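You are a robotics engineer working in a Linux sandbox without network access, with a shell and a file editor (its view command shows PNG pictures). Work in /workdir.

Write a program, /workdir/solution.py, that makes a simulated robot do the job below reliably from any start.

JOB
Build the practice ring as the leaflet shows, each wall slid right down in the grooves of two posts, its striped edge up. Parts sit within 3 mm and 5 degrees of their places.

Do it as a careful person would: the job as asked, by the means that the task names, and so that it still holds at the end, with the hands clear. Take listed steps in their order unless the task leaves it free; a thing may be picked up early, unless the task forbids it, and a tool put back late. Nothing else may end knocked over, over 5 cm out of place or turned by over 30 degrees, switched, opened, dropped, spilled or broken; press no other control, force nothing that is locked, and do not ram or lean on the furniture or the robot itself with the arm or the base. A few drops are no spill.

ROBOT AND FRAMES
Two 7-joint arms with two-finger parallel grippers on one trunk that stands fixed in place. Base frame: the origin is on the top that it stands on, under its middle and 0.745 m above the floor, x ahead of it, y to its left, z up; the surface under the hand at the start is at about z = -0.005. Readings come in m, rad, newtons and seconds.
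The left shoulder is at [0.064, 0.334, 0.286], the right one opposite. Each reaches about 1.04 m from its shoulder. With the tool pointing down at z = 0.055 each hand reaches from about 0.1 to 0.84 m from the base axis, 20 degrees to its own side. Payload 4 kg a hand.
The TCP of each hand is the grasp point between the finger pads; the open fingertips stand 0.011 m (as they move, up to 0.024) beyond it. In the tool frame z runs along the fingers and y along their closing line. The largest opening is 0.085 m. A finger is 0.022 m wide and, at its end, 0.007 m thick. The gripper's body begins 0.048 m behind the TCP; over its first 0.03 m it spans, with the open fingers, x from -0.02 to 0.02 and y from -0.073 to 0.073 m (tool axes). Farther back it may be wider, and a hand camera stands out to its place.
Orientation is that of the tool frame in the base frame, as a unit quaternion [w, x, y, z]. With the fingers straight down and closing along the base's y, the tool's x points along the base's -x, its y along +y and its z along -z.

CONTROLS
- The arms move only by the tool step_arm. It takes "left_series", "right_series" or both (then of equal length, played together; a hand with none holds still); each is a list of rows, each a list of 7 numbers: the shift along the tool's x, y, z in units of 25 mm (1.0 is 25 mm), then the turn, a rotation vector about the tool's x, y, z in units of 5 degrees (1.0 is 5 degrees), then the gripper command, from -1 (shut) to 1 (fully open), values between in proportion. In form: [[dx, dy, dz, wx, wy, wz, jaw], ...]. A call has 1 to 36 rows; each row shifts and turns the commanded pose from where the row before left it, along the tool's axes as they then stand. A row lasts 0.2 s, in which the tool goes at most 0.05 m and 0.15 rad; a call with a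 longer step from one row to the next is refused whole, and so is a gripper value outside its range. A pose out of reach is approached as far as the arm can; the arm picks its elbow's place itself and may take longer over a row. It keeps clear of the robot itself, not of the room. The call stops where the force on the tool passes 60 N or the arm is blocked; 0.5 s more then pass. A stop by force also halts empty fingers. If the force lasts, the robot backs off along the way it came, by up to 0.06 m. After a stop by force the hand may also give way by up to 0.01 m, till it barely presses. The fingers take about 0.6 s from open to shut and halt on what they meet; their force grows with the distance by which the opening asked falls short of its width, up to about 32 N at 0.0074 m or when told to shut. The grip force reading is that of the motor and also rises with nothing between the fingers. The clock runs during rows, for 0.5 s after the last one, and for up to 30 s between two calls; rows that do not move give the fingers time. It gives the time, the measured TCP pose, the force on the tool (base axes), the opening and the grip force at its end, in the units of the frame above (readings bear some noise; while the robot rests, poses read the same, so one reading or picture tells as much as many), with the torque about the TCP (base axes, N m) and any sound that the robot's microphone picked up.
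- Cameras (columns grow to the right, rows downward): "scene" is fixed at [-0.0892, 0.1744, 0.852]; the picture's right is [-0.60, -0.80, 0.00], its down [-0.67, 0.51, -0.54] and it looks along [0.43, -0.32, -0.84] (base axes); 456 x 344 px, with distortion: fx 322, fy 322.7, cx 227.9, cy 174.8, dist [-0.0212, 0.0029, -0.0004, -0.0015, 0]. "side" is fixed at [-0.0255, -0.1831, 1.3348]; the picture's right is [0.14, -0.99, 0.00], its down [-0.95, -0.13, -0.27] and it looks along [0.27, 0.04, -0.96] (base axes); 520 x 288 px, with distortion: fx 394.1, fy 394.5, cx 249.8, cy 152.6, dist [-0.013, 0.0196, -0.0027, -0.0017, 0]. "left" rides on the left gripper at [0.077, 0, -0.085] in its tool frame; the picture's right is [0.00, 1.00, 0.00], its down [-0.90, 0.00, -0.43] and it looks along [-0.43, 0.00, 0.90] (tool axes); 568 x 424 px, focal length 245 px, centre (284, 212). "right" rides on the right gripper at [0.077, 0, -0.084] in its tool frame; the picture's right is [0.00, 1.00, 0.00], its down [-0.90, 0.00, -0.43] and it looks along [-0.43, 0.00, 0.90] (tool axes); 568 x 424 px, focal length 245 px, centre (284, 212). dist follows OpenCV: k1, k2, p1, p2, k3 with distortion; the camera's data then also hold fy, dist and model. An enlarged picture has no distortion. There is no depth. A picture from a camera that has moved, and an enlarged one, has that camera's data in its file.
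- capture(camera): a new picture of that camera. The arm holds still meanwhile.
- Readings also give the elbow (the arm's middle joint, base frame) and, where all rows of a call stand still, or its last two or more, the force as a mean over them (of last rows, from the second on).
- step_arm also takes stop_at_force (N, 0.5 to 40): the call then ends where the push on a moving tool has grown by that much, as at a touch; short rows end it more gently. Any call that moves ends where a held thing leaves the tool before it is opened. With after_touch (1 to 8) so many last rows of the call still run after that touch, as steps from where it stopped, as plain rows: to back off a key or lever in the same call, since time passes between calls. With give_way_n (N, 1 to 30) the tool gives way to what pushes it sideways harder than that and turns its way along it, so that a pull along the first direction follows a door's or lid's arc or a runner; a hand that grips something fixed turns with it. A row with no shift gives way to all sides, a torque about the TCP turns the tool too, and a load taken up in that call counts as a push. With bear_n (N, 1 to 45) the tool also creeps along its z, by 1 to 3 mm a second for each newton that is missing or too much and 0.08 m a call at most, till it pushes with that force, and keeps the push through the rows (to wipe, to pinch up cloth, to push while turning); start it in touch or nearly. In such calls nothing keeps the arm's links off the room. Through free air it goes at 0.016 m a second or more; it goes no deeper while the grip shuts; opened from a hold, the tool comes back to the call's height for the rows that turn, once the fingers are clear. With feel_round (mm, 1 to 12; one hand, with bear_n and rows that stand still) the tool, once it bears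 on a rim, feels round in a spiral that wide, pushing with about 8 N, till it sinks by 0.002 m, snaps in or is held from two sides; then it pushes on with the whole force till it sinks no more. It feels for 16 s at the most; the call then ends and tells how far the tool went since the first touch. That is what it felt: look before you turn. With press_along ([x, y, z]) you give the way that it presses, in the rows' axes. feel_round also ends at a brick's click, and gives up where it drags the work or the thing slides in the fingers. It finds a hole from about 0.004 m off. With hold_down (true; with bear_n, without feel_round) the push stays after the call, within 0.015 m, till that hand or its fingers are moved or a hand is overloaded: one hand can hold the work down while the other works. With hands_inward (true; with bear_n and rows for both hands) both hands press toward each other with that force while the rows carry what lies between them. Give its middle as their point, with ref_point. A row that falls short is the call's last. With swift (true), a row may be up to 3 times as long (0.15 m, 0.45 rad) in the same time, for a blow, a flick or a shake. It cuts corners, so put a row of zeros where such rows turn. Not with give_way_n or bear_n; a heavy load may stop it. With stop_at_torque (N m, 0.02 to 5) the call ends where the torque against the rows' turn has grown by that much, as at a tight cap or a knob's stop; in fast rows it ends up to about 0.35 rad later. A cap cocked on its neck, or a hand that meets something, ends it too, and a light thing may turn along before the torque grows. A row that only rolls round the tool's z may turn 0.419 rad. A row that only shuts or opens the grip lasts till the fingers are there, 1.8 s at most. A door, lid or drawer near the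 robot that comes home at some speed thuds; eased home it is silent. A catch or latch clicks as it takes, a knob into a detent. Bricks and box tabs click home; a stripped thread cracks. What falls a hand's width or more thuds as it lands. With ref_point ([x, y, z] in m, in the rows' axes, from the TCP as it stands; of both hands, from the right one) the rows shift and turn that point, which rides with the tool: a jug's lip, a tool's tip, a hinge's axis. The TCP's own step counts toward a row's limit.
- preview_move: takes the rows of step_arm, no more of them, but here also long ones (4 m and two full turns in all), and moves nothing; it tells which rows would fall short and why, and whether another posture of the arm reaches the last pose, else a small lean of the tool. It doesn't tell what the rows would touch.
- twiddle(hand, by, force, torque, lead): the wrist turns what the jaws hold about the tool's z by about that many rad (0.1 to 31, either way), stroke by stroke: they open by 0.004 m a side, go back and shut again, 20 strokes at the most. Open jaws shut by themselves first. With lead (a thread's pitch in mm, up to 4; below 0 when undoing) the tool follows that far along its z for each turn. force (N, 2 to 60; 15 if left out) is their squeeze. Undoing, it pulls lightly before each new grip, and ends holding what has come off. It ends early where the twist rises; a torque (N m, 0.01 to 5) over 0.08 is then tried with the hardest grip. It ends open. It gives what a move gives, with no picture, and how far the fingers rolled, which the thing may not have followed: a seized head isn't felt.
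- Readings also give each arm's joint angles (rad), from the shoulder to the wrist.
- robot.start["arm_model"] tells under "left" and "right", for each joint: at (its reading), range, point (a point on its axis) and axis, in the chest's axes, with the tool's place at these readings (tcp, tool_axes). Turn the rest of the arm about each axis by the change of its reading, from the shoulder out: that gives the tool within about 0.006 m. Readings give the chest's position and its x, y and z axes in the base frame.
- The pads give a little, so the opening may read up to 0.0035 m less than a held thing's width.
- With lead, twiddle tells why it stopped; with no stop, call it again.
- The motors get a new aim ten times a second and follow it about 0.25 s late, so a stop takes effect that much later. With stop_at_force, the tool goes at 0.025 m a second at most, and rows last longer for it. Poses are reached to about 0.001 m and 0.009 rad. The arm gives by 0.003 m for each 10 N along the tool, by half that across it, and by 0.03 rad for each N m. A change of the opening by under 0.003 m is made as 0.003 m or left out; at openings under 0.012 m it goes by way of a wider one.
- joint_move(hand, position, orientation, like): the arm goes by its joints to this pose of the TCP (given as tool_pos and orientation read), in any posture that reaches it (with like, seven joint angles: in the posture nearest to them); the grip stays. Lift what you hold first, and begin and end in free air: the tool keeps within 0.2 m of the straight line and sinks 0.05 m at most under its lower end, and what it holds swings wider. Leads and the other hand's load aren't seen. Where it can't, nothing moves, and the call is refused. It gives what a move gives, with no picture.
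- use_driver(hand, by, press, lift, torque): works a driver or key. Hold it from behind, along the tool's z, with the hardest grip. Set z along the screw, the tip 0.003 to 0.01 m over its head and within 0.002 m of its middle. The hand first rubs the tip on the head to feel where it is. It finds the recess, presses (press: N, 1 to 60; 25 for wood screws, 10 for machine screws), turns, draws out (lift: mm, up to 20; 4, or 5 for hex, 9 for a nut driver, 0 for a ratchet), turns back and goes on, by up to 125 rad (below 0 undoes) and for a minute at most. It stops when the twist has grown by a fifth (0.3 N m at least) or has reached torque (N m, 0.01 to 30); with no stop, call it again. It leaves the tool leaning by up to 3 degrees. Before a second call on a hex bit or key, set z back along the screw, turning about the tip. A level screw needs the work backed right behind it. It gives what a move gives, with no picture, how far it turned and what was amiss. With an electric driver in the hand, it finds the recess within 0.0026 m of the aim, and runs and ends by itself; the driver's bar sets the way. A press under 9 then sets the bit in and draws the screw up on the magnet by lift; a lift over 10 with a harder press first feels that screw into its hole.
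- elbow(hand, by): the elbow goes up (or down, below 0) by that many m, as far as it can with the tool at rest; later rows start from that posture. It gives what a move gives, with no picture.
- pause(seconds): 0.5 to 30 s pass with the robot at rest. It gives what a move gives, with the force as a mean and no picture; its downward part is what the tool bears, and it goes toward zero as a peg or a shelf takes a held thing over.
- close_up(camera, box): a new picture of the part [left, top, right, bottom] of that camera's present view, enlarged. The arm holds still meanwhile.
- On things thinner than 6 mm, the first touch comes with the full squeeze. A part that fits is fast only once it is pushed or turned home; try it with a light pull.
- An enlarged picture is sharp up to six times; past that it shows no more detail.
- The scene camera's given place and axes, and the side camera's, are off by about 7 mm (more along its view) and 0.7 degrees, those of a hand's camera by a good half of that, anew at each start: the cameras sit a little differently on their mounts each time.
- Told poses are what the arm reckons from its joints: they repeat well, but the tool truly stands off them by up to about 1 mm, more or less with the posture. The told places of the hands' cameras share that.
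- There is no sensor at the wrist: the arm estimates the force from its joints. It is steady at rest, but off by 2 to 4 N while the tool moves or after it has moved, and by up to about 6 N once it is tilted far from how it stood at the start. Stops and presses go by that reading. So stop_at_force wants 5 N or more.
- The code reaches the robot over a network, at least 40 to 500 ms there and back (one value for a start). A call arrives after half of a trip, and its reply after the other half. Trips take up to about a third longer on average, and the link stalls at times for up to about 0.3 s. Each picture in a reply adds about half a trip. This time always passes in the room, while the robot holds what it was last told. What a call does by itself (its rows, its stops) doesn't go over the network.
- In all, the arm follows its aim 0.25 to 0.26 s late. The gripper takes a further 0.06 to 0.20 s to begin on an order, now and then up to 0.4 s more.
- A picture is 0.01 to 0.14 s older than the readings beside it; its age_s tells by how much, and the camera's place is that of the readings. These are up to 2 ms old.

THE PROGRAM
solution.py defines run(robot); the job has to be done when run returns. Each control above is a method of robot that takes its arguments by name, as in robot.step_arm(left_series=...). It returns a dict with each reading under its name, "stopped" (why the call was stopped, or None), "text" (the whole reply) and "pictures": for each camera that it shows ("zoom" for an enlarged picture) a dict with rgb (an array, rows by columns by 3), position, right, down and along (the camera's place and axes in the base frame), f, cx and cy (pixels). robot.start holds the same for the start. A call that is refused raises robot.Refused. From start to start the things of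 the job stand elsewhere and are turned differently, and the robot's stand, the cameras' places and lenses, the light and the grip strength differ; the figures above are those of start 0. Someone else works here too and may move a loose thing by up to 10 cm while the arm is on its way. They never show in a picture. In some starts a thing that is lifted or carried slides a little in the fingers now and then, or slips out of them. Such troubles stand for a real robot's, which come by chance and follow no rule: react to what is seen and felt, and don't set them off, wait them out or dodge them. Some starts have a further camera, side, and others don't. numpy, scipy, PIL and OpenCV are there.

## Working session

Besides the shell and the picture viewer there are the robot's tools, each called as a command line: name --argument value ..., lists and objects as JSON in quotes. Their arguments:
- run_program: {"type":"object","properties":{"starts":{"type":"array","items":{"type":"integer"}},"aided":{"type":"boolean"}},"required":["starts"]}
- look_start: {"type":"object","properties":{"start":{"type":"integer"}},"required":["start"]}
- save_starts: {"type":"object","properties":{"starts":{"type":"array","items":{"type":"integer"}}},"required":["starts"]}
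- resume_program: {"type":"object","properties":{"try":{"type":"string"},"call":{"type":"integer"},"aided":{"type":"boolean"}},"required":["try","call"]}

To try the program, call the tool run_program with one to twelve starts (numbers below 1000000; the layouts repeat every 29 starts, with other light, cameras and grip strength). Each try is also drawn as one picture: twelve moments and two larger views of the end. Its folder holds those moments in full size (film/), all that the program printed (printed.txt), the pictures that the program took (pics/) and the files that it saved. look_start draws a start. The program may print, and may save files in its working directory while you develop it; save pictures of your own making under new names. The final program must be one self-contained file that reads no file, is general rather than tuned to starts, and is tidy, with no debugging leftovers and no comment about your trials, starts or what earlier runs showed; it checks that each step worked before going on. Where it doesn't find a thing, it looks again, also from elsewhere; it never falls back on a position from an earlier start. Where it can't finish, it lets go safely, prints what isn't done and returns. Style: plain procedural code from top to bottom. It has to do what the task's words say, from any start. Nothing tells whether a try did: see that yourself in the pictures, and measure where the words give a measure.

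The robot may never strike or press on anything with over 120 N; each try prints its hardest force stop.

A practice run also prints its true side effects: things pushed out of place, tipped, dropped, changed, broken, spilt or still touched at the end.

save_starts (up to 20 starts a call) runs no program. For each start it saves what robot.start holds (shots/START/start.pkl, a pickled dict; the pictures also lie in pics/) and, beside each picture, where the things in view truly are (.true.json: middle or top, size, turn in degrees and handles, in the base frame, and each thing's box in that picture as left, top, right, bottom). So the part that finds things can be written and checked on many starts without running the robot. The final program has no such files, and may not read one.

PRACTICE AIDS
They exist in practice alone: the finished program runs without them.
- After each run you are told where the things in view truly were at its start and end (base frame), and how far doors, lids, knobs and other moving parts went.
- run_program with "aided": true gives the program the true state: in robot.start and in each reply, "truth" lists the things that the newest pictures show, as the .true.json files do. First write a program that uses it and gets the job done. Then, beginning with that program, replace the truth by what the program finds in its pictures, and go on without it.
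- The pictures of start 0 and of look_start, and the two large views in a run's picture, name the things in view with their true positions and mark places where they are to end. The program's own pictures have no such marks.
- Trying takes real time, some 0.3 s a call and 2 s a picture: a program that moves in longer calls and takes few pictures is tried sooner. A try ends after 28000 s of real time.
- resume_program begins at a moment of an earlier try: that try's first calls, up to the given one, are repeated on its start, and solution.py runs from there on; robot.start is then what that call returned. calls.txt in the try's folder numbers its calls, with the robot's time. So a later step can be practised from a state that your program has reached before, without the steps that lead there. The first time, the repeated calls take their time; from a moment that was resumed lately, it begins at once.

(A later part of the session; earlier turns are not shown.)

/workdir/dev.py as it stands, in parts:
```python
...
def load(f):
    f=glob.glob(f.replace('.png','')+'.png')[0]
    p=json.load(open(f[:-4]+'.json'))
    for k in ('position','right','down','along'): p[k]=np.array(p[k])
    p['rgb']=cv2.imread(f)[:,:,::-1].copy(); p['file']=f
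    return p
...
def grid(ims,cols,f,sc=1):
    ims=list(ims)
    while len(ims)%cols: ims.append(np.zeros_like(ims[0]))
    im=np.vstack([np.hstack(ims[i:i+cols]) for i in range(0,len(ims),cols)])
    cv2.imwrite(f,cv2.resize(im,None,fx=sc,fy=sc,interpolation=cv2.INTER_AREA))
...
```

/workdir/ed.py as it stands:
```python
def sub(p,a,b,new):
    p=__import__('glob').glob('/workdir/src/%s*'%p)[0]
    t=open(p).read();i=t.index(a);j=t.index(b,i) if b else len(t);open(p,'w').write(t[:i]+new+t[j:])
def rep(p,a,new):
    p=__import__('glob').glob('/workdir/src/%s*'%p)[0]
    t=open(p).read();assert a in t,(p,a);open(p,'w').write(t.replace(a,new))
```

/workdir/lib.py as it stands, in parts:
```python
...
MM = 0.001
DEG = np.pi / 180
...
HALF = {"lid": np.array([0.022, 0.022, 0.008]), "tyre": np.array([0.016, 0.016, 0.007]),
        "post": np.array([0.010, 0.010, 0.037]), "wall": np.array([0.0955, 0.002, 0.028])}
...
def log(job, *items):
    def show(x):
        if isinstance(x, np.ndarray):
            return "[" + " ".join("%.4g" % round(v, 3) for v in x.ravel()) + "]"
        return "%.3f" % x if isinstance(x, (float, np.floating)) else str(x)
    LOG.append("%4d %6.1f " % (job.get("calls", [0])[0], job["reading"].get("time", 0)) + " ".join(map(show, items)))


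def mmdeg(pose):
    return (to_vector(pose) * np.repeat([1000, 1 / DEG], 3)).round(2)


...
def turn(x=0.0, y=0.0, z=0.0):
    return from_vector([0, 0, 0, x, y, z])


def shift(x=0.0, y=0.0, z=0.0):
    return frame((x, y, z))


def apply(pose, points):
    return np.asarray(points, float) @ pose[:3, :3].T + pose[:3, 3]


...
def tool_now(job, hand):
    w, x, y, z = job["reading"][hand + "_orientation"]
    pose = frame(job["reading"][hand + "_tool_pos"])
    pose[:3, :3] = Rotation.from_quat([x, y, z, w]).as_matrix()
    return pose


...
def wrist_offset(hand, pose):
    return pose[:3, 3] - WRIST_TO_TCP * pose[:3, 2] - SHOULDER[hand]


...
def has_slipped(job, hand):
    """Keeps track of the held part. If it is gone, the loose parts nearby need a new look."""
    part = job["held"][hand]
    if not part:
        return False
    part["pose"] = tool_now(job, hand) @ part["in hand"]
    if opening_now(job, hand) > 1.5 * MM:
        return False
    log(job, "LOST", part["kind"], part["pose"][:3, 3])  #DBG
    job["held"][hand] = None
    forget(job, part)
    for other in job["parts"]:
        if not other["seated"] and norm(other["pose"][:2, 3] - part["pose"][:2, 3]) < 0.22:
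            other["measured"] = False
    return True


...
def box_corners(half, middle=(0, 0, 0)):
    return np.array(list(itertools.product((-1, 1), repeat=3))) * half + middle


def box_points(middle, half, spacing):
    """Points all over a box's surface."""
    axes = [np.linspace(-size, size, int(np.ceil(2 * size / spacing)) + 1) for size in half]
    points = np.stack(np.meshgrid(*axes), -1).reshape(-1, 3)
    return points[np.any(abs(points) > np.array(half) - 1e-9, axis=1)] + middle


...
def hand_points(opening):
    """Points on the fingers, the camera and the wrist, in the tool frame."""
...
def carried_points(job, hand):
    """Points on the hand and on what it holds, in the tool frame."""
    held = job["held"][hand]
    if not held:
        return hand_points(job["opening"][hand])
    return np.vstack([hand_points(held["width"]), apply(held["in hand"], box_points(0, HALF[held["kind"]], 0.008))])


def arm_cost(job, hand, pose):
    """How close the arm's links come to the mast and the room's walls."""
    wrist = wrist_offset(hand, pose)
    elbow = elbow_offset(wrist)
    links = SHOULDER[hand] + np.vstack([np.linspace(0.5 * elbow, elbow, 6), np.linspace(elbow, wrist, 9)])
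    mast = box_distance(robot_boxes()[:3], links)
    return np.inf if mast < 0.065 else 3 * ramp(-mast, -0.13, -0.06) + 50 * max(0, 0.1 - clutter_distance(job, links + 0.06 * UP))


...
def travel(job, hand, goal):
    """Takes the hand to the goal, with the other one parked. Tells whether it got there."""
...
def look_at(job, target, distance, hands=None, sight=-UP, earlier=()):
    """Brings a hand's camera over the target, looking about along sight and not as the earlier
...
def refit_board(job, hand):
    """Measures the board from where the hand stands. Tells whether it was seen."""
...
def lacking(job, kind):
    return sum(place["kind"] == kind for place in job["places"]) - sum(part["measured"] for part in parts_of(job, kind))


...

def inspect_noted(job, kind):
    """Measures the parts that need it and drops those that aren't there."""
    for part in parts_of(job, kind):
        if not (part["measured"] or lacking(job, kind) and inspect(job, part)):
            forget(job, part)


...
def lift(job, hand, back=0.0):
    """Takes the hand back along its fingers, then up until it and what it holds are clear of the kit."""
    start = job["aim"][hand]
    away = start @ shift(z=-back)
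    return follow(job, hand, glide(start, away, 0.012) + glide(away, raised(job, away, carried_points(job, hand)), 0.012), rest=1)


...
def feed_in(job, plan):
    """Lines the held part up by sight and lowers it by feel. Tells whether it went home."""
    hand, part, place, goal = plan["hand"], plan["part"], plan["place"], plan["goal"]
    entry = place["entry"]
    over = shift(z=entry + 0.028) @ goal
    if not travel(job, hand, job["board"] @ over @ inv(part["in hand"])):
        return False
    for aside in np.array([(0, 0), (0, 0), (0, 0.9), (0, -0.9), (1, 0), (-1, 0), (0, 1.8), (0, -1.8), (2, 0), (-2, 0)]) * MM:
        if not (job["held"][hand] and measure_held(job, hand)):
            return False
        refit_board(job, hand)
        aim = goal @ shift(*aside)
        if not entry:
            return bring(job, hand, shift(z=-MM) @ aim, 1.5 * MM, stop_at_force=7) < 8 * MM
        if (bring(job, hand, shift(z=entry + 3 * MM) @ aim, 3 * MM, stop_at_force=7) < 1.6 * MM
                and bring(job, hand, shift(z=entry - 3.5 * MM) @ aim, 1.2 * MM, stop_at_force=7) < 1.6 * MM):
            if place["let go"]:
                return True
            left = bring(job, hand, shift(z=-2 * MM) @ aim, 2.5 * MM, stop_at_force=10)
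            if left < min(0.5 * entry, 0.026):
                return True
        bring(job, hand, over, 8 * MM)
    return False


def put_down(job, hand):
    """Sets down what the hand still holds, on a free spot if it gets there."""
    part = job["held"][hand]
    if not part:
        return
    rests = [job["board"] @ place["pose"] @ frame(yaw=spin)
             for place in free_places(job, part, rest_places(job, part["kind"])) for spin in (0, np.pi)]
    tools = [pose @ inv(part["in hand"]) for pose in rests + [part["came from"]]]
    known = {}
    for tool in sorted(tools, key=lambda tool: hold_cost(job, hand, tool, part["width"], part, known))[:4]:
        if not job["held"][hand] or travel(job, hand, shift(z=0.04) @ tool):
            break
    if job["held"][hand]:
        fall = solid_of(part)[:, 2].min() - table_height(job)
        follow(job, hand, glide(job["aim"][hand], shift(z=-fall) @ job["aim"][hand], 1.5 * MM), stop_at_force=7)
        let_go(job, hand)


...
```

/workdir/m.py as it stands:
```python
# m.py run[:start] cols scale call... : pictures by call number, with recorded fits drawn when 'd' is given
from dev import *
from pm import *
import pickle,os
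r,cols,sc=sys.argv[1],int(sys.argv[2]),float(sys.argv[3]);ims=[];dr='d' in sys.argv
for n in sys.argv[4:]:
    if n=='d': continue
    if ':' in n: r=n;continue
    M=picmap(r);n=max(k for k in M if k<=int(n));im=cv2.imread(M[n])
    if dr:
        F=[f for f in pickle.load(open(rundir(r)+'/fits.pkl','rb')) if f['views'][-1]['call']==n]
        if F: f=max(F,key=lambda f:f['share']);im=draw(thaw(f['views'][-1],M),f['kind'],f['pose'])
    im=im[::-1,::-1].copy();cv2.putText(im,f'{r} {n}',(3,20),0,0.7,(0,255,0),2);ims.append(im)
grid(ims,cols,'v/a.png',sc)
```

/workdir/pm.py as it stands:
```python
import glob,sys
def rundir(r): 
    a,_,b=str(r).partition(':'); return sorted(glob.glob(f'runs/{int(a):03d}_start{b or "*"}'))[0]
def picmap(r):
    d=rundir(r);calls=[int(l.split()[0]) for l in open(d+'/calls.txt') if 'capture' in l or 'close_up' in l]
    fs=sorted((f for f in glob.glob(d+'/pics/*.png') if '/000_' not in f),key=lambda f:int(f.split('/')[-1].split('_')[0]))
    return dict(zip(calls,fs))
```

```bash
cd /workdir && sed -n '/^1039/,/^1063/p' runs/021_start99/log.txt | cut -c1-150; grep -B12 -A8 " 116\]" runs/021_start101/log.txt | cut -c1-150;  grep -m1 -B12 -A3 " 116\]" runs/018_start29/log.txt | cut -c1-150; python3 m.py 021:99 3 0.9 1054 1056 1062 1067 1087 767 d
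```

```text
1039 1934.1 misfit wall 2 0.910 [-0.15 0 0.9 0 -0.14 0]
1039 1934.1 PLAN wall wall 1 right 1.436 [234.8 -337.9 34.37 -0.02 -0.05 168.7] [-17 0 29 0 168 0]
1051 1983.6 sight wall 0.910 [1.42 -1.04 -0.69 0 0.01 0.01]
1054 1987.5 sight wall 0.880 [-0.27 0.45 0.02 0 -0 -0.06]
1055 1989.2 gripped 0.004 0.004 [2.9 0.3 0.6 -0.1 0.42 0.16]
1056 1989.2 sight wall 0.550 [-0.59 -0.14 -0.37 0.06 -0.08 -0.21]
1062 1999.3 board 0.998 [0.07 -0.61 -0.07 -0.14 -0.03 -0.02]
1063 2002.4 bring [0 -100 91] off [0.26 0.05 0.12 -0.17 -0.04 -0.09] [2.1 0.9 -2.3 -0.16 0.32 0.03]
 635 1123.0 inspect wall right 2 0.881 [356.4 -132.3 37.55 8.63 -42.5 -118.5]
 642 1140.2 inspect wall right 3 0.905 [356.3 -132.3 37.66 8.55 -42.41 -118.6]
 642 1140.2 fallen wall [0.5, 0.82, 0.82, 0.77]
 642 1140.2 PLAN wall wall 1 right 2.542 [356.3 -132.3 37.66 8.55 -42.41 -118.6] [-40 0 25 0 180 0]
 648 1163.9 sight wall 0.883 [1.19 -0.41 0.49 0.29 0.08 0.1]
 651 1169.1 sight wall 0.694 [0.07 -0.23 0.99 -0.27 -2.56 0.09]
 652 1170.9 gripped 0.004 0.004 [-1.6 0.1 0.3 0.07 0.08 0.11]
 653 1170.9 sight wall 0.679 [-0.05 0.22 0.8 -0.16 -0.03 0.11]
 659 1181.5 board 1.000 [-0.14 0.15 0.3 -0.08 0.02 -0.01]
 660 1184.8 bring [0 -100 91] off [0.2 0.5 -0.09 -0.14 0.15 0.17] [0.8 0.8 -0.5 0.12 0.2 -0.07]
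 661 1186.8 short right the force on the tool changed by as much as was asked [-0.82 -0.8 4.81 -0.14 -0.15 0.17]
 661 1186.8 bring [0 -100 84.5] off [-0.86 0.86 4.7 -0.14 0.15 0.17] [-1.4 0.3 4.6 0.09 -0.07 -0.07]
 662 1188.8 bring [0 -100 116] off [0.75 -0.31 -0.11 -0.03 -0.25 0.01] [-0.9 1.9 1.7 -0.37 -0.08 -0.06]
 663 1188.8 board 1.000 [-0.07 -0.2 -0.05 0 0.01 0.04]
 664 1192.2 bring [0 -100 91] off [0.86 -0.32 -0.06 -0.03 -0.23 -0.03] [-1 1.8 2.8 -0.15 -0.05 -0.07]
 665 1194.5 bring [0 -100 84.5] off [0.56 -0.39 -0.56 -0.03 -0.23 -0.03] [-0.2 0.4 2.2 0.02 0.15 -0.13]
 666 1200.5 bring [0 -100 26] off [1.31 -0.01 3.31 -0.05 0.09 0.13] [-2.1 -0.3 5.3 -0.13 -0.11 -0.08]
 673 1213.3 board 1.000 [0.06 0.43 -0.3 -0 -0.04 -0.1]
 674 1213.3 misfit wall 1 0.863 [0.79 0 0.32 0 0.06 0]
 674 1213.3 PLAN wall wall 2 left 0.411 [306.3 -243.8 37.55 -0.03 -0.01 15.03] [-12 0 25 0 180 0]
 685 1243.1 sight wall 1.000 [-0.88 -0.04 0.47 -0 -0 0.02]
 883 1468.2 PLAN wall wall 3 right 8.419 [507.7 -223.7 27.36 -24.88 59.46 -117.2] [-3 0 32 -0 -156 -0]
 889 1510.5 sight wall 0.933 [1.66 0.19 3.22 0.01 0.63 0.39]
 892 1516.1 sight wall 0.750 [4.19 0.08 2.62 -0.06 9.22 -0.28]
 905 1534.5 inspect wall right 2 0.767 [487.1 -249.3 25.37 -24.91 59.82 -116.9]
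 913 1551.9 inspect wall right 3 0.766 [491.2 -243.8 26.32 -24.49 59.47 -117.1]
 913 1551.9 PLAN wall wall 3 right 8.170 [491.2 -243.8 26.32 -24.49 59.47 -117.1] [-25 0 29 -179 0 19]
 919 1588.0 sight wall 0.907 [-4.57 0.14 3.81 0.08 0.81 0.31]
 922 1593.4 sight wall 0.832 [0.1 1.44 -1.15 -0 -1.28 -0.38]
 923 1594.9 gripped 0.004 0.004 [1.4 -3.1 -1.2 0.22 0.1 -0.15]
 924 1594.9 sight wall 0.926 [-0 -0.32 0.82 0 -0.03 -0.09]
 931 1622.1 board 1.000 [-0.36 -0.01 0.38 0.1 -0.02 -0.01]
 932 1625.1 bring [0 100 91] off [1.1 -0.23 2.83 -0.2 0.18 0.06] [1.3 1 5 -0.31 -0.03 -0.05]
 933 1626.9 bring [0 100 116] off [0.34 -0.35 0.45 0.01 -0.09 0.04] [1.5 1.1 -1.6 -0.22 0.18 -0.23]
 934 1626.9 board 1.000 [-0.03 -0.15 0.25 0.03 -0.05 0]
 935 1629.9 bring [0 100 91] off [0.22 -0.55 2.37 0.02 0.27 0.04] [0.7 0.4 4.6 -0.38 0 0.02]
 936 1631.7 bring [0 100 116] off [0.78 -0.47 0.46 0.03 -0.15 -0.05] [0.9 -0.8 -0.4 0.03 0.02 -0.21]
```

View /workdir/v/a.png

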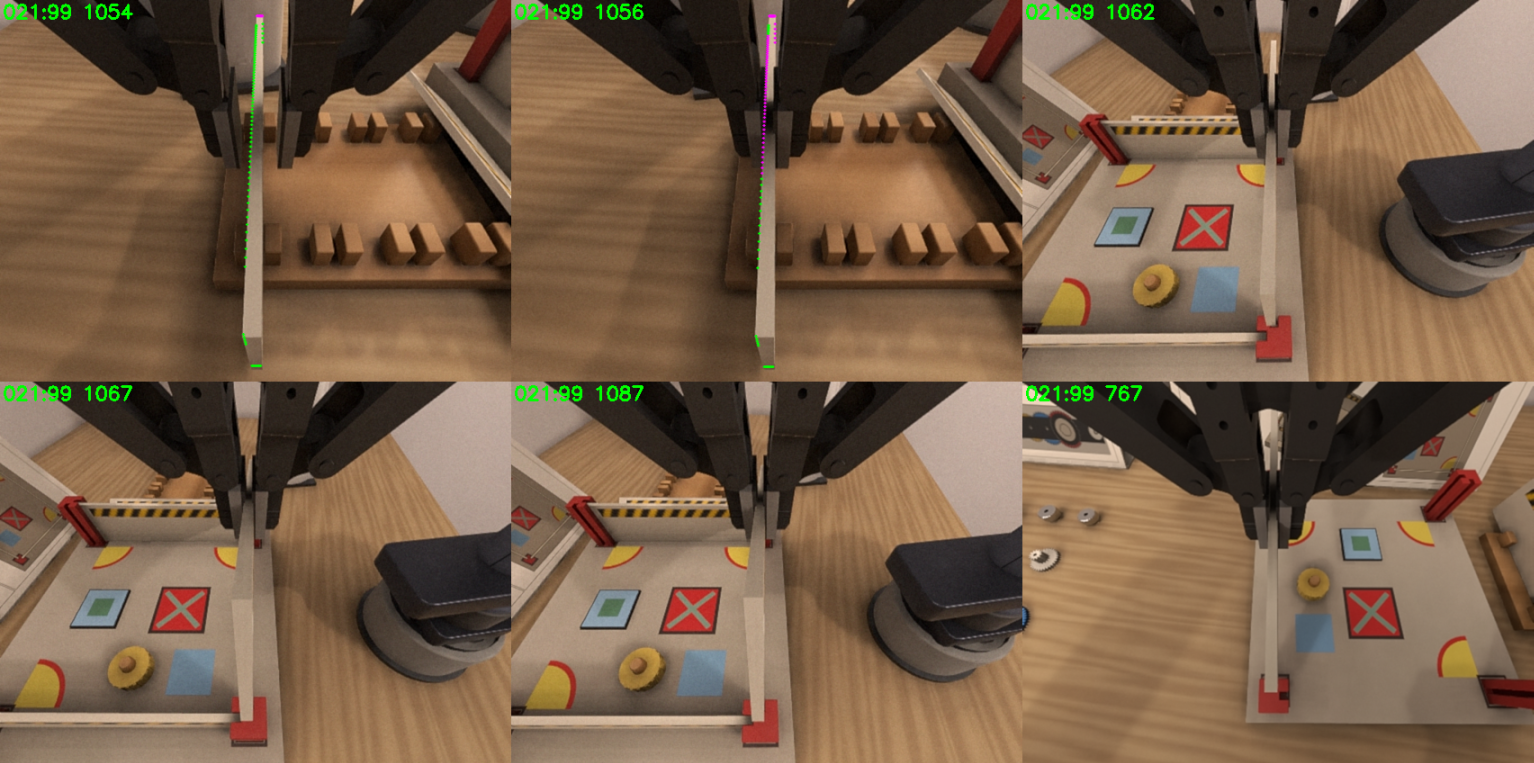

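```bash
cd /workdir && cat > t27.py <<'E'
from dev import *
from pm import *
import pickle,re,os
D=[]
for d in sorted(glob.glob('runs/*/fits.pkl')):
    d=d[:-9];r=d[5:8]+':'+d[14:]
    if d[5:8] in ('019',): continue
    try: F=pickle.load(open(d+'/fits.pkl','rb'));M=picmap(r)
    except Exception as e: print(d,e);continue
    L=open(d+'/log.txt').read().split('\n')
    for i,l in enumerate(L):
        if re.search(r'bring \[\S+ \S+ 91\]',l) and ' board ' in L[i-1]:
            n=int(L[i-1].split()[0])
            S=[f for f in F if f['kind']=='wall' and f['by']=='sight_part' and f['views'][-1]['call']<n]
            if not S or n not in M: continue
            f=S[-1];v=f['views'][-1]
            ih=inv(v['tool'])@(f['pose'] if f['share']>=.55 else f['guess'])
            p=load(M[n]);cam=inv(v['tool'])@v['pose']
            D.append(dict(run=r,n=n,ih=ih,cam=cam,ref=dict(file=M[v['call']],f=v['f'],centre=v['centre']),now=dict(file=M[n],f=p['f'],centre=np.array([p['cx'],p['cy']])-.5),first='116]' not in L[i-2]))
pickle.dump(D,open('walls.pkl','wb'));print(len(D),sum(d['first'] for d in D))
import collections
print(collections.Counter((round(mmdeg(d['ih'])[0]/5)*5,round(np.degrees(np.arctan2(d['ih'][0,2],-d['ih'][2,2]))/6)*6) for d in D if d['first']))
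ims=[]
for d in [d for d in D if d['first']][::7]:
    im=cv2.imread(d['now']['file'])[::-1,::-1][:,234:334].copy();ims.append(im)
grid(ims,14,'v/a.png',1.1)
E
python3 t27.py
```

```text
177 158
Counter({(-10, 0): 102, (-10, -12): 20, (-15, 0): 19, (-15, 12): 5, (-40, 0): 3, (-40, -12): 2, (-15, 24): 2, (-70, 0): 2, (30, -12): 1, (-20, -36): 1, (-5, -24): 1})
```

View /workdir/v/a.png

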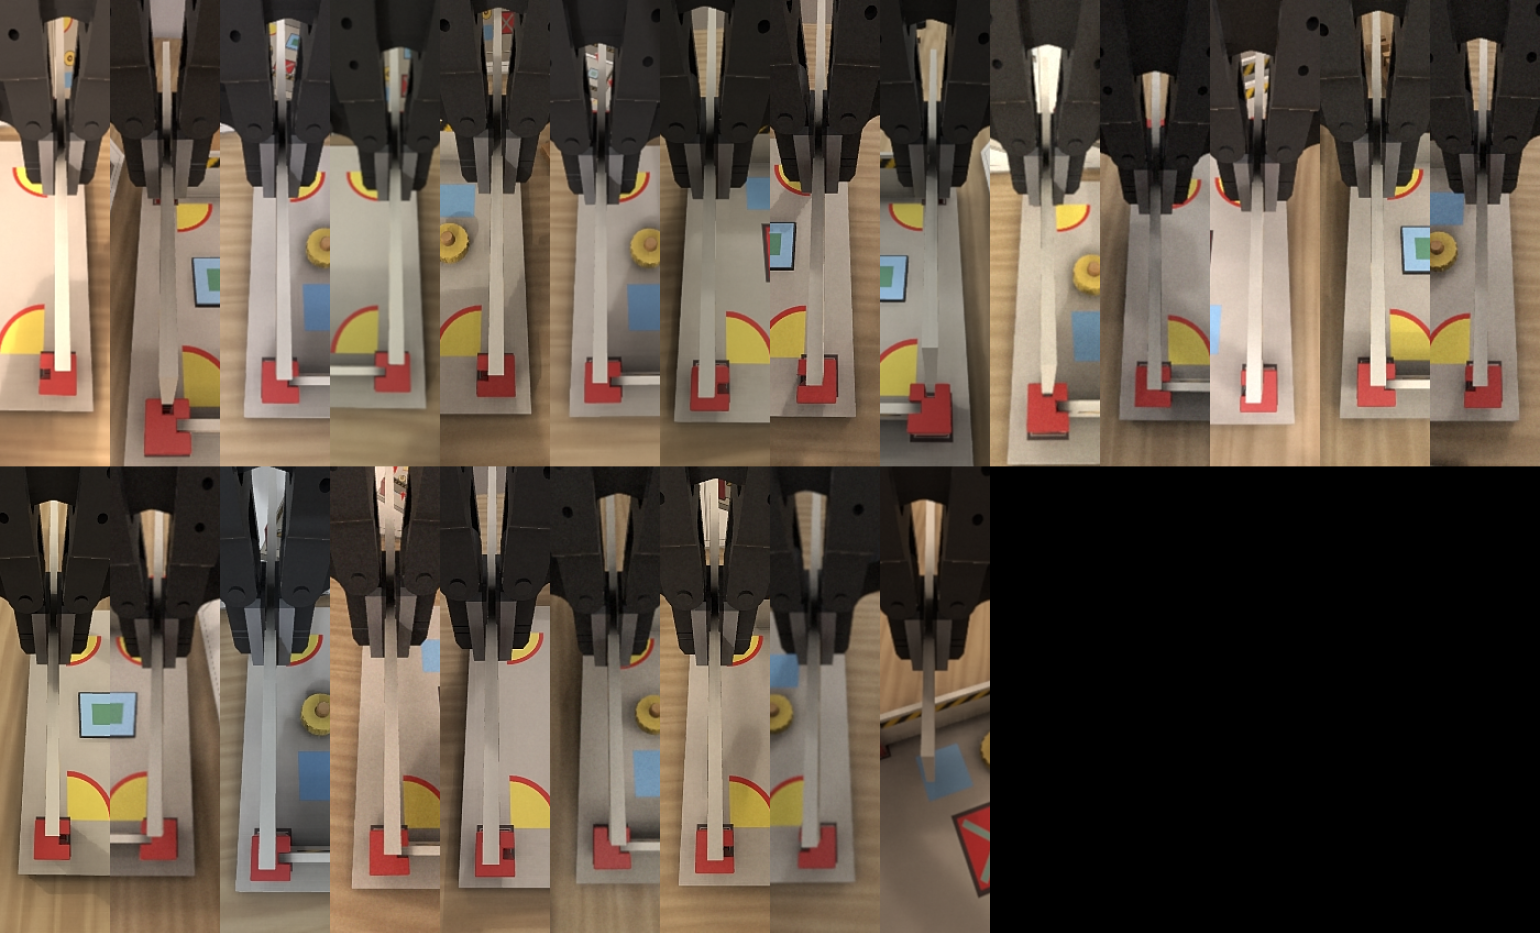

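```bash
cd /workdir && python3 - <<'E'
from ed import *
rep('60','''    return np.vstack([hand_points(held["width"]), apply(held["in hand"], box_points(0, HALF[held["kind"]], 0.008))])
''','''    tipped = [apply(turn(y=side * held["tip"]) @ held["in hand"], box_corners(HALF[held["kind"]])) for side in (-1, 1)]
    return np.vstack([hand_points(held["width"]), apply(held["in hand"], box_points(0, HALF[held["kind"]], 0.008)),
                      np.repeat(np.vstack(tipped), 3, axis=0)])
''')
E
grep -n "carried_points" src/*.py | cut -c1-170
```

```text
src/60_plan.py:15:def carried_points(job, hand):
src/60_plan.py:64:    points = carried_points(job, hand)[::3]
src/60_plan.py:108:    tight = clutter_distance(job, apply(goal, carried_points(job, hand))) < 0.015
src/60_plan.py:117:    high = raised(job, job["aim"][hand], carried_points(job, hand), 0.27)
src/80_handle.py:29:    return follow(job, hand, glide(start, away, 0.012) + glide(away, raised(job, away, carried_points(job, hand)), 0.012), rest=1)
src/80_handle.py:92:    if travel(job, hand, raised(job, tool @ shift(z=-BACK_OFF), carried_points(job, hand))):
```

```bash
cd /workdir && cat > t28.py <<'E'
from dev import *
import pickle
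for d in sorted(glob.glob('runs/*/fits.pkl')):
    if int(d[14:-9])%29 not in (5,6,8): continue
    F=pickle.load(open(d,'rb'));o=[]
    for f in F:
        if f['kind']=='wall' and f['by']=='sight_part':
            v=f['views'][-1]
            if norm((v['tool']-f['pose'])[:3,3])<.08: o.append(round(float(norm(wrist_offset(v['hand'],shift(z=.107)@v['tool']))),3))
    print(d,sorted(set(o))[-4:])
E
python3 t28.py
```

```text
runs/010_start5/fits.pkl [0.659, 0.66, 0.675, 0.687]
runs/014_start5/fits.pkl [0.603, 0.629, 0.656, 0.684]
runs/015_start5/fits.pkl [0.604, 0.631, 0.656, 0.685]
runs/016_start8/fits.pkl [0.697, 0.698, 0.729, 0.73]
runs/018_start34/fits.pkl []
runs/018_start35/fits.pkl [0.618, 0.637, 0.657, 0.685]
runs/020_start63/fits.pkl [0.601, 0.628, 0.655, 0.683]
runs/020_start64/fits.pkl [0.6, 0.617, 0.635, 0.655]
runs/020_start66/fits.pkl [0.666, 0.699, 0.7, 0.731]
runs/021_start92/fits.pkl []
runs/021_start93/fits.pkl [0.603, 0.619, 0.637, 0.656]
runs/021_start95/fits.pkl []
```

```bash
cd /workdir && python3 - <<'E'
from ed import *
sub('60','    tipped = [apply(turn(y=side','\n\ndef arm_cost','''    outline = apply(held["in hand"], box_points(0, HALF[held["kind"]], 0.008))
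    tips = (0, -30, 30) if held["may be tipped"] else (0,)
    return np.vstack([hand_points(held["width"])] + [apply(turn(y=tip * DEG), outline) for tip in tips])
''')
rep('80','''    part["pose"] = tool_now(job, hand) @ part["in hand"]
    part.pop("seen in hand", None)''','''    part["pose"], part["may be tipped"] = tool_now(job, hand) @ part["in hand"], False
    part.pop("seen in hand", None)''')
rep('80','''            if left < min(0.5 * entry, 0.026):
                return True
''','''            if left < min(0.5 * entry, 0.013):
                return True
            if part["kind"] == "wall":
                # With one end on top of a post it tips in the fingers, which the camera can't see.
                part["may be tipped"] = True
                lift(job, hand)
                return False
''')
rep('80','''        if not job["held"][hand] or travel(job, hand, shift(z=0.04) @ tool):''','''        if not job["held"][hand] or travel(job, hand, shift(z=0.07) @ tool):''')
rep('80','''shift(z=-fall) @ job["aim"][hand], 1.5 * MM), stop_at_force=7)''','''shift(z=-fall) @ job["aim"][hand], 1.5 * MM),
               stop_at_force=14 if part["may be tipped"] else 7)''')
rep('70','''    inspect_noted(job, kind)
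    start = job["last seen"]''','''    inspect_noted(job, kind)
    hand = lacking(job, kind) and look_at(job, job["board"][:3, 3], 0.3)
    if hand:
        refit_board(job, hand)
    start = job["last seen"]''')
E
sed -n 14,26p src/60_plan.py; cat > h4.py <<'E'

# ---- test harness: makes the program's belief of a held wall wrong, as a slide would
_pick = pick
SLID = {"n": 0, "rng": None}

def pick(job, plan):
    ok = _pick(job, plan)
    SLID["rng"] = SLID["rng"] or np.random.default_rng(int(job["robot"].start["pictures"]["left"]["rgb"].sum()))
    rng, part = SLID["rng"], plan["part"]
    if ok and part["kind"] == "wall" and SLID["n"] < 4 and rng.random() < 0.6:
        SLID["n"] += 1
        tip, drop = rng.choice([-1, 1]) * rng.uniform(2, 12), rng.uniform(0, 16)
        part["in hand"] = shift(z=0.01 - drop * MM) @ turn(y=tip * DEG) @ shift(z=-0.01) @ part["in hand"]
        log(job, "DROP slide", tip, drop)
    return ok
E
./build.sh lib && (cat lib.py; echo 'SEED, DROPS = 5, {"lid": (1, 0.8)}'; cat h2.py h4.py) > solution.py && python3 -c "import solution"
```

```text
def carried_points(job, hand):
    """Points on the hand and on what it holds, in the tool frame."""
    held = job["held"][hand]
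    if not held:
        return hand_points(job["opening"][hand])
    outline = apply(held["in hand"], box_points(0, HALF[held["kind"]], 0.008))
    tips = (0, -30, 30) if held["may be tipped"] else (0,)
    return np.vstack([hand_points(held["width"])] + [apply(turn(y=tip * DEG), outline) for tip in tips])


def arm_cost(job, hand, pose):
    """How close the arm's links come to the mast and the room's walls."""
```

run_program --starts '[92,95,99,103,105]'

```text
start 92: the program ran to its end; ended at 1301 s after 604 calls; force stops 0; side effects: none; picture: runs/022_start92/film.png
truly, at the start (base frame, m): practice ring board middle [0.44, -0.444, 0.013], turned -135.0 degrees; corner post middle [0.233, -0.395, 0.03], turned -31.0 degrees; ring wall middle [0.566, -0.613, 0.033], turned 19.0 degrees; corner post middle [0.223, -0.332, 0.03], turned 130.0 degrees; ring wall middle [0.577, -0.647, 0.033], turned 19.0 degrees; corner post middle [0.338, -0.27, 0.03], turned -27.0 degrees; ring wall middle [0.589, -0.681, 0.033], turned 19.0 degrees; corner post middle [0.282, -0.256, 0.03], turned -31.0 degrees; ring wall middle [0.601, -0.715, 0.033], turned 19.0 degrees; pit lid middle [0.439, -0.19, 0.001], turned -50.0 degrees; small yellow tyre middle [0.458, -0.075, 0.0], turned 15.0 degrees; steel thumb nut middle [0.352, -0.071, 0.0], turned 128.0 degrees; steel thumb nut middle [0.318, -0.027, 0.0], turned 128.0 degrees; white gear middle [0.282, -0.087, 0.001], turned -52.0 degrees; leaflet middle [0.381, 0.206, 0.125], turned -52.0 degrees; blue gear middle [0.219, -0.136, 0.001], turned -12.0 degrees
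truly, at the end (base frame, m): practice ring board middle [0.441, -0.444, 0.013], turned -135.0 degrees; corner post middle [0.582, -0.445, 0.034], turned 135.0 degrees; ring wall middle [0.37, -0.514, 0.039], turned 135.0 degrees; corner post middle [0.441, -0.302, 0.034], turned -135.0 degrees; ring wall middle [0.512, -0.373, 0.039], turned -45.0 degrees; corner post middle [0.44, -0.585, 0.034], turned 45.0 degrees; ring wall middle [0.371, -0.372, 0.039], turned -135.0 degrees; corner post middle [0.299, -0.443, 0.034], turned -45.0 degrees; ring wall middle [0.512, -0.515, 0.039], turned 45.0 degrees; pit lid middle [0.48, -0.483, 0.005], turned 135.0 degrees; small yellow tyre middle [0.483, -0.402, 0.018], turned -30.0 degrees
The ring is built.

start 95: the program ran to its end; ended at 1008 s after 545 calls; force stops 0; side effects: none; picture: runs/022_start95/film.png
truly, at the start (base frame, m): practice ring board middle [0.517, -0.448, 0.018], turned -153.0 degrees; corner post middle [0.215, -0.35, 0.035], turned -153.0 degrees; ring wall middle [0.551, -0.678, 0.038], turned 48.0 degrees; corner post middle [0.284, -0.385, 0.035], turned -87.0 degrees; ring wall middle [0.578, -0.702, 0.038], turned 48.0 degrees; corner post middle [0.42, -0.279, 0.035], turned -143.0 degrees; ring wall middle [0.605, -0.726, 0.038], turned 48.0 degrees; corner post middle [0.368, -0.274, 0.035], turned -157.0 degrees; ring wall middle [0.631, -0.751, 0.038], turned 48.0 degrees; pit lid middle [0.451, -0.208, 0.006], turned 97.0 degrees; small yellow tyre middle [0.316, -0.25, 0.005], turned -170.0 degrees; steel thumb nut middle [0.368, -0.115, 0.005], turned 121.0 degrees; steel thumb nut middle [0.339, -0.068, 0.005], turned 121.0 degrees; wall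 holder middle [0.591, -0.714, 0.011], turned -42.0 degrees; leaflet middle [0.429, 0.157, 0.13], turned -59.0 degrees; leaflet middle [0.728, -0.298, 0.13], turned -56.0 degrees
truly, at the end (base frame, m): practice ring board middle [0.517, -0.448, 0.018], turned -153.0 degrees; corner post middle [0.474, -0.583, 0.039], turned 27.0 degrees; ring wall middle [0.472, -0.359, 0.044], turned 27.0 degrees; corner post middle [0.56, -0.313, 0.039], turned -153.0 degrees; ring wall middle [0.563, -0.538, 0.044], turned 27.0 degrees; corner post middle [0.652, -0.492, 0.039], turned 117.0 degrees; ring wall middle [0.605, -0.402, 0.044], turned -63.0 degrees; corner post middle [0.383, -0.404, 0.039], turned -63.0 degrees; ring wall middle [0.429, -0.494, 0.044], turned -63.0 degrees; pit lid middle [0.542, -0.498, 0.01], turned -153.0 degrees; small yellow tyre middle [0.571, -0.421, 0.023], turned 38.0 degrees
The ring is built.

start 99: the program ran to its end; ended at 2472 s after 1240 calls; force stops 0; side effects: none; picture: runs/022_start99/film.png
truly, at the start (base frame, m): practice ring board middle [0.266, -0.051, 0.015], turned -98.0 degrees; corner post middle [0.146, 0.153, 0.032], turned 27.0 degrees; ring wall middle [0.256, -0.233, 0.035], turned -11.0 degrees; corner post middle [0.109, 0.251, 0.032], turned 139.0 degrees; ring wall middle [0.249, -0.268, 0.035], turned -11.0 degrees; corner post middle [0.338, 0.122, 0.032], turned 58.0 degrees; ring wall middle [0.242, -0.303, 0.035], turned -11.0 degrees; corner post middle [0.294, 0.195, 0.032], turned 164.0 degrees; ring wall middle [0.235, -0.339, 0.035], turned -11.0 degrees; pit lid middle [0.429, 0.13, 0.003], turned 69.0 degrees; small yellow tyre middle [0.352, 0.226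, 0.002], turned 94.0 degrees; leaflet middle [0.53, -0.071, 0.127], turned -102.0 degrees; wall holder middle [0.246, -0.286, 0.008], turned -101.0 degrees; steel thumb nut middle [0.418, 0.282, 0.002], turned 76.0 degrees
truly, at the end (base frame, m): practice ring board middle [0.266, -0.051, 0.015], turned -98.0 degrees; corner post middle [0.38, 0.035, 0.036], turned 172.0 degrees; ring wall middle [0.253, -0.149, 0.041], turned 172.0 degrees; corner post middle [0.181, 0.062, 0.036], turned -98.0 degrees; ring wall middle [0.366, -0.064, 0.041], turned 82.0 degrees; corner post middle [0.153, -0.135, 0.036], turned -8.0 degrees; ring wall middle [0.281, 0.048, 0.041], turned 172.0 degrees; corner post middle [0.351, -0.164, 0.036], turned 82.0 degrees; ring wall middle [0.167, -0.036, 0.041], turned 82.0 degrees; pit lid middle [0.321, -0.059, 0.007], turned -8.0 degrees; small yellow tyre middle [0.275, 0.008, 0.02], turned -2.0 degrees
The ring is built.

start 103: the program ran to its end; ended at 1654 s after 716 calls; force stops 0; side effects: none; picture: runs/022_start103/film.png
truly, at the start (base frame, m): practice ring board middle [0.362, -0.033, 0.017], turned -86.0 degrees; corner post middle [0.17, 0.069, 0.034], turned -9.0 degrees; ring wall middle [0.396, -0.219, 0.037], turned -7.0 degrees; corner post middle [0.088, 0.035, 0.034], turned 138.0 degrees; ring wall middle [0.392, -0.254, 0.037], turned -7.0 degrees; corner post middle [0.395, 0.136, 0.034], turned -168.0 degrees; ring wall middle [0.387, -0.29, 0.037], turned -7.0 degrees; corner post middle [0.236, 0.168, 0.034], turned 131.0 degrees; ring wall middle [0.383, -0.326, 0.037], turned -7.0 degrees; pit lid middle [0.301, 0.186, 0.005], turned -80.0 degrees; small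 yellow tyre middle [0.364, 0.212, 0.004], turned 135.0 degrees; leaflet middle [0.621, -0.047, 0.129], turned -84.0 degrees; wall holder middle [0.389, -0.272, 0.01], turned -97.0 degrees; steel thumb nut middle [0.378, 0.32, 0.004], turned 95.0 degrees; steel thumb nut middle [0.373, 0.375, 0.004], turned 95.0 degrees
truly, at the end (base frame, m): practice ring board middle [0.362, -0.032, 0.017], turned -85.0 degrees; corner post middle [0.454, 0.075, 0.038], turned -177.0 degrees; ring wall middle [0.371, -0.132, 0.043], turned -176.0 degrees; corner post middle [0.255, 0.06, 0.038], turned -85.0 degrees; ring wall middle [0.463, -0.025, 0.043], turned -85.0 degrees; corner post middle [0.47, -0.125, 0.038], turned 94.0 degrees; ring wall middle [0.263, -0.039, 0.043], turned -86.0 degrees; corner post middle [0.271, -0.139, 0.038], turned 5.0 degrees; ring wall middle [0.354, 0.068, 0.043], turned 4.0 degrees; pit lid middle [0.417, -0.028, 0.009], turned -85.0 degrees; small yellow tyre middle [0.358, 0.028, 0.022], turned 140.0 degrees
The ring is built.

start 105: the program ran to its end; ended at 1154 s after 624 calls; force stops 0; side effects: none; picture: runs/022_start105/film.png
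truly, at the start (base frame, m): practice ring board middle [0.252, 0.123, 0.018], turned -9.0 degrees; corner post middle [0.271, 0.287, 0.035], turned 126.0 degrees; ring wall middle [0.293, -0.104, 0.038], turned -17.0 degrees; corner post middle [0.236, 0.342, 0.035], turned 23.0 degrees; ring wall middle [0.282, -0.138, 0.038], turned -17.0 degrees; corner post middle [0.405, 0.295, 0.035], turned -124.0 degrees; ring wall middle [0.272, -0.172, 0.038], turned -17.0 degrees; corner post middle [0.354, 0.278, 0.035], turned 29.0 degrees; ring wall middle [0.261, -0.207, 0.038], turned -17.0 degrees; pit lid middle [0.459, 0.269, 0.006], turned -77.0 degrees; small yellow tyre middle [0.422, 0.065, 0.005], turned 112.0 degrees; leaflet middle [0.608, 0.067, 0.131], turned -103.0 degrees; wall holder middle [0.277, -0.155, 0.011], turned -107.0 degrees; steel thumb nut middle [0.496, 0.435, 0.005], turned 77.0 degrees
truly, at the end (base frame, m): practice ring board middle [0.252, 0.123, 0.018], turned -9.0 degrees; corner post middle [0.169, 0.238, 0.039], turned -99.0 degrees; ring wall middle [0.268, 0.221, 0.044], turned -9.0 degrees; corner post middle [0.334, 0.008, 0.039], turned 81.0 degrees; ring wall middle [0.153, 0.139, 0.044], turned -99.0 degrees; corner post middle [0.366, 0.205, 0.039], turned 171.0 degrees; ring wall middle [0.235, 0.024, 0.044], turned 170.0 degrees; corner post middle [0.137, 0.04, 0.039], turned -8.0 degrees; ring wall middle [0.35, 0.107, 0.044], turned 81.0 degrees; pit lid middle [0.261, 0.176, 0.01], turned -99.0 degrees; small yellow tyre middle [0.193, 0.132, 0.023], turned 102.0 degrees
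The ring is built.
```

```bash
cd /workdir && for d in runs/022_*; do echo == $d; grep -E "DROP|LOST|PLAN (lid|pass|wall None)|no way|bring \[\S+ \S+ (26|116)\]|misfit wall . 0\.[0-5]" $d/log.txt | cut -c1-5,13-90 | sed -E 's/bring \[\S+ \S+ 26\] off \[\S+ \S+ (\S+).*/left \1/; s/bring \[\S+ \S+ 116\].*/up/; s/\[.*//' | tr '\n' '|'; echo; done
```

```text
== runs/022_start103
 162 PLAN lid the lid right 0.445 | 215 PLAN lid the lid right 0.325 | 402 DROP slide 8.453 10.840| 410 left 38.1| 440 DROP slide 10.016 10.156| 447 left 37| 477 DROP slide -11.764 6.264| 486 left 38.1| 517 DROP slide 3.153 9.600| 527 left 12.46| 554 left 2.99| 585 left 19| 627 left 1.57| 658 left 3.88|
== runs/022_start105
 151 PLAN lid the lid left 2.072 | 271 refused right | 349 left 3.02| 368 DROP slide 9.402 10.486| 377 left 38.3| 420 left 2.94| 445 DROP slide 9.409 6.618| 453 left 33.26| 497 left 1.17| 518 DROP slide 4.995 10.014| 528 up| 532 left 36.19| 578 left 1.5|
== runs/022_start92
 111 PLAN lid the lid right 0.283 | 131 LOST lid | 205 PLAN lid None pass right 14.166 | 221 PLAN pass None left 10.320 | 241 PLAN pass the lid right 3.425 | 433 left 4.06| 452 DROP slide -10.172 2.385| 461 left 37.37| 494 DROP slide -2.001 9.342| 503 left 12.58| 522 DROP slide 2.431 3.730| 530 left 6.3| 557 left 3.35|
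== runs/022_start95
 105 PLAN lid the lid right 0.807 | 125 LOST lid | 172 PLAN lid the lid right 0.335 | 361 DROP slide -6.840 3.297| 369 left 37.77| 409 left 2.65| 440 left 1.22| 470 left 2.57| 499 left 1.65|
== runs/022_start99
  81 no way right |  81 no way right |  81 no way right |  81 no way right |  81 no way right | 163 PLAN lid the lid right 0.765 | 195 LOST lid | 240 PLAN lid the lid right 0.279 | 441 DROP slide -5.578 8.941| 449 left 41.66| 482 DROP slide 8.669 3.246| 492 left 30.18| 529 DROP slide -7.818 1.226| 536 left 35.12| 578 left 2.42| 599 DROP slide 8.799 10.679| 607 left 37.29| 700 left 1.24| 729 left 1.47| 736 DROP drag wall left 0.629 | 772 DROP drag wall left 1.002 | 801 DROP drag wall left 1.248 | 879 PLAN wall None pass left 10.640 | 895 PLAN pass wall 3 right 4.453 | 919 refused right | 922 refused right | 924 refused right | 926 refused right | 928 refused right | 930 refused right | 933 refused right |1106 left 41.63|1169 left 1.09|1195 misfit wall 1 0.000 |
```

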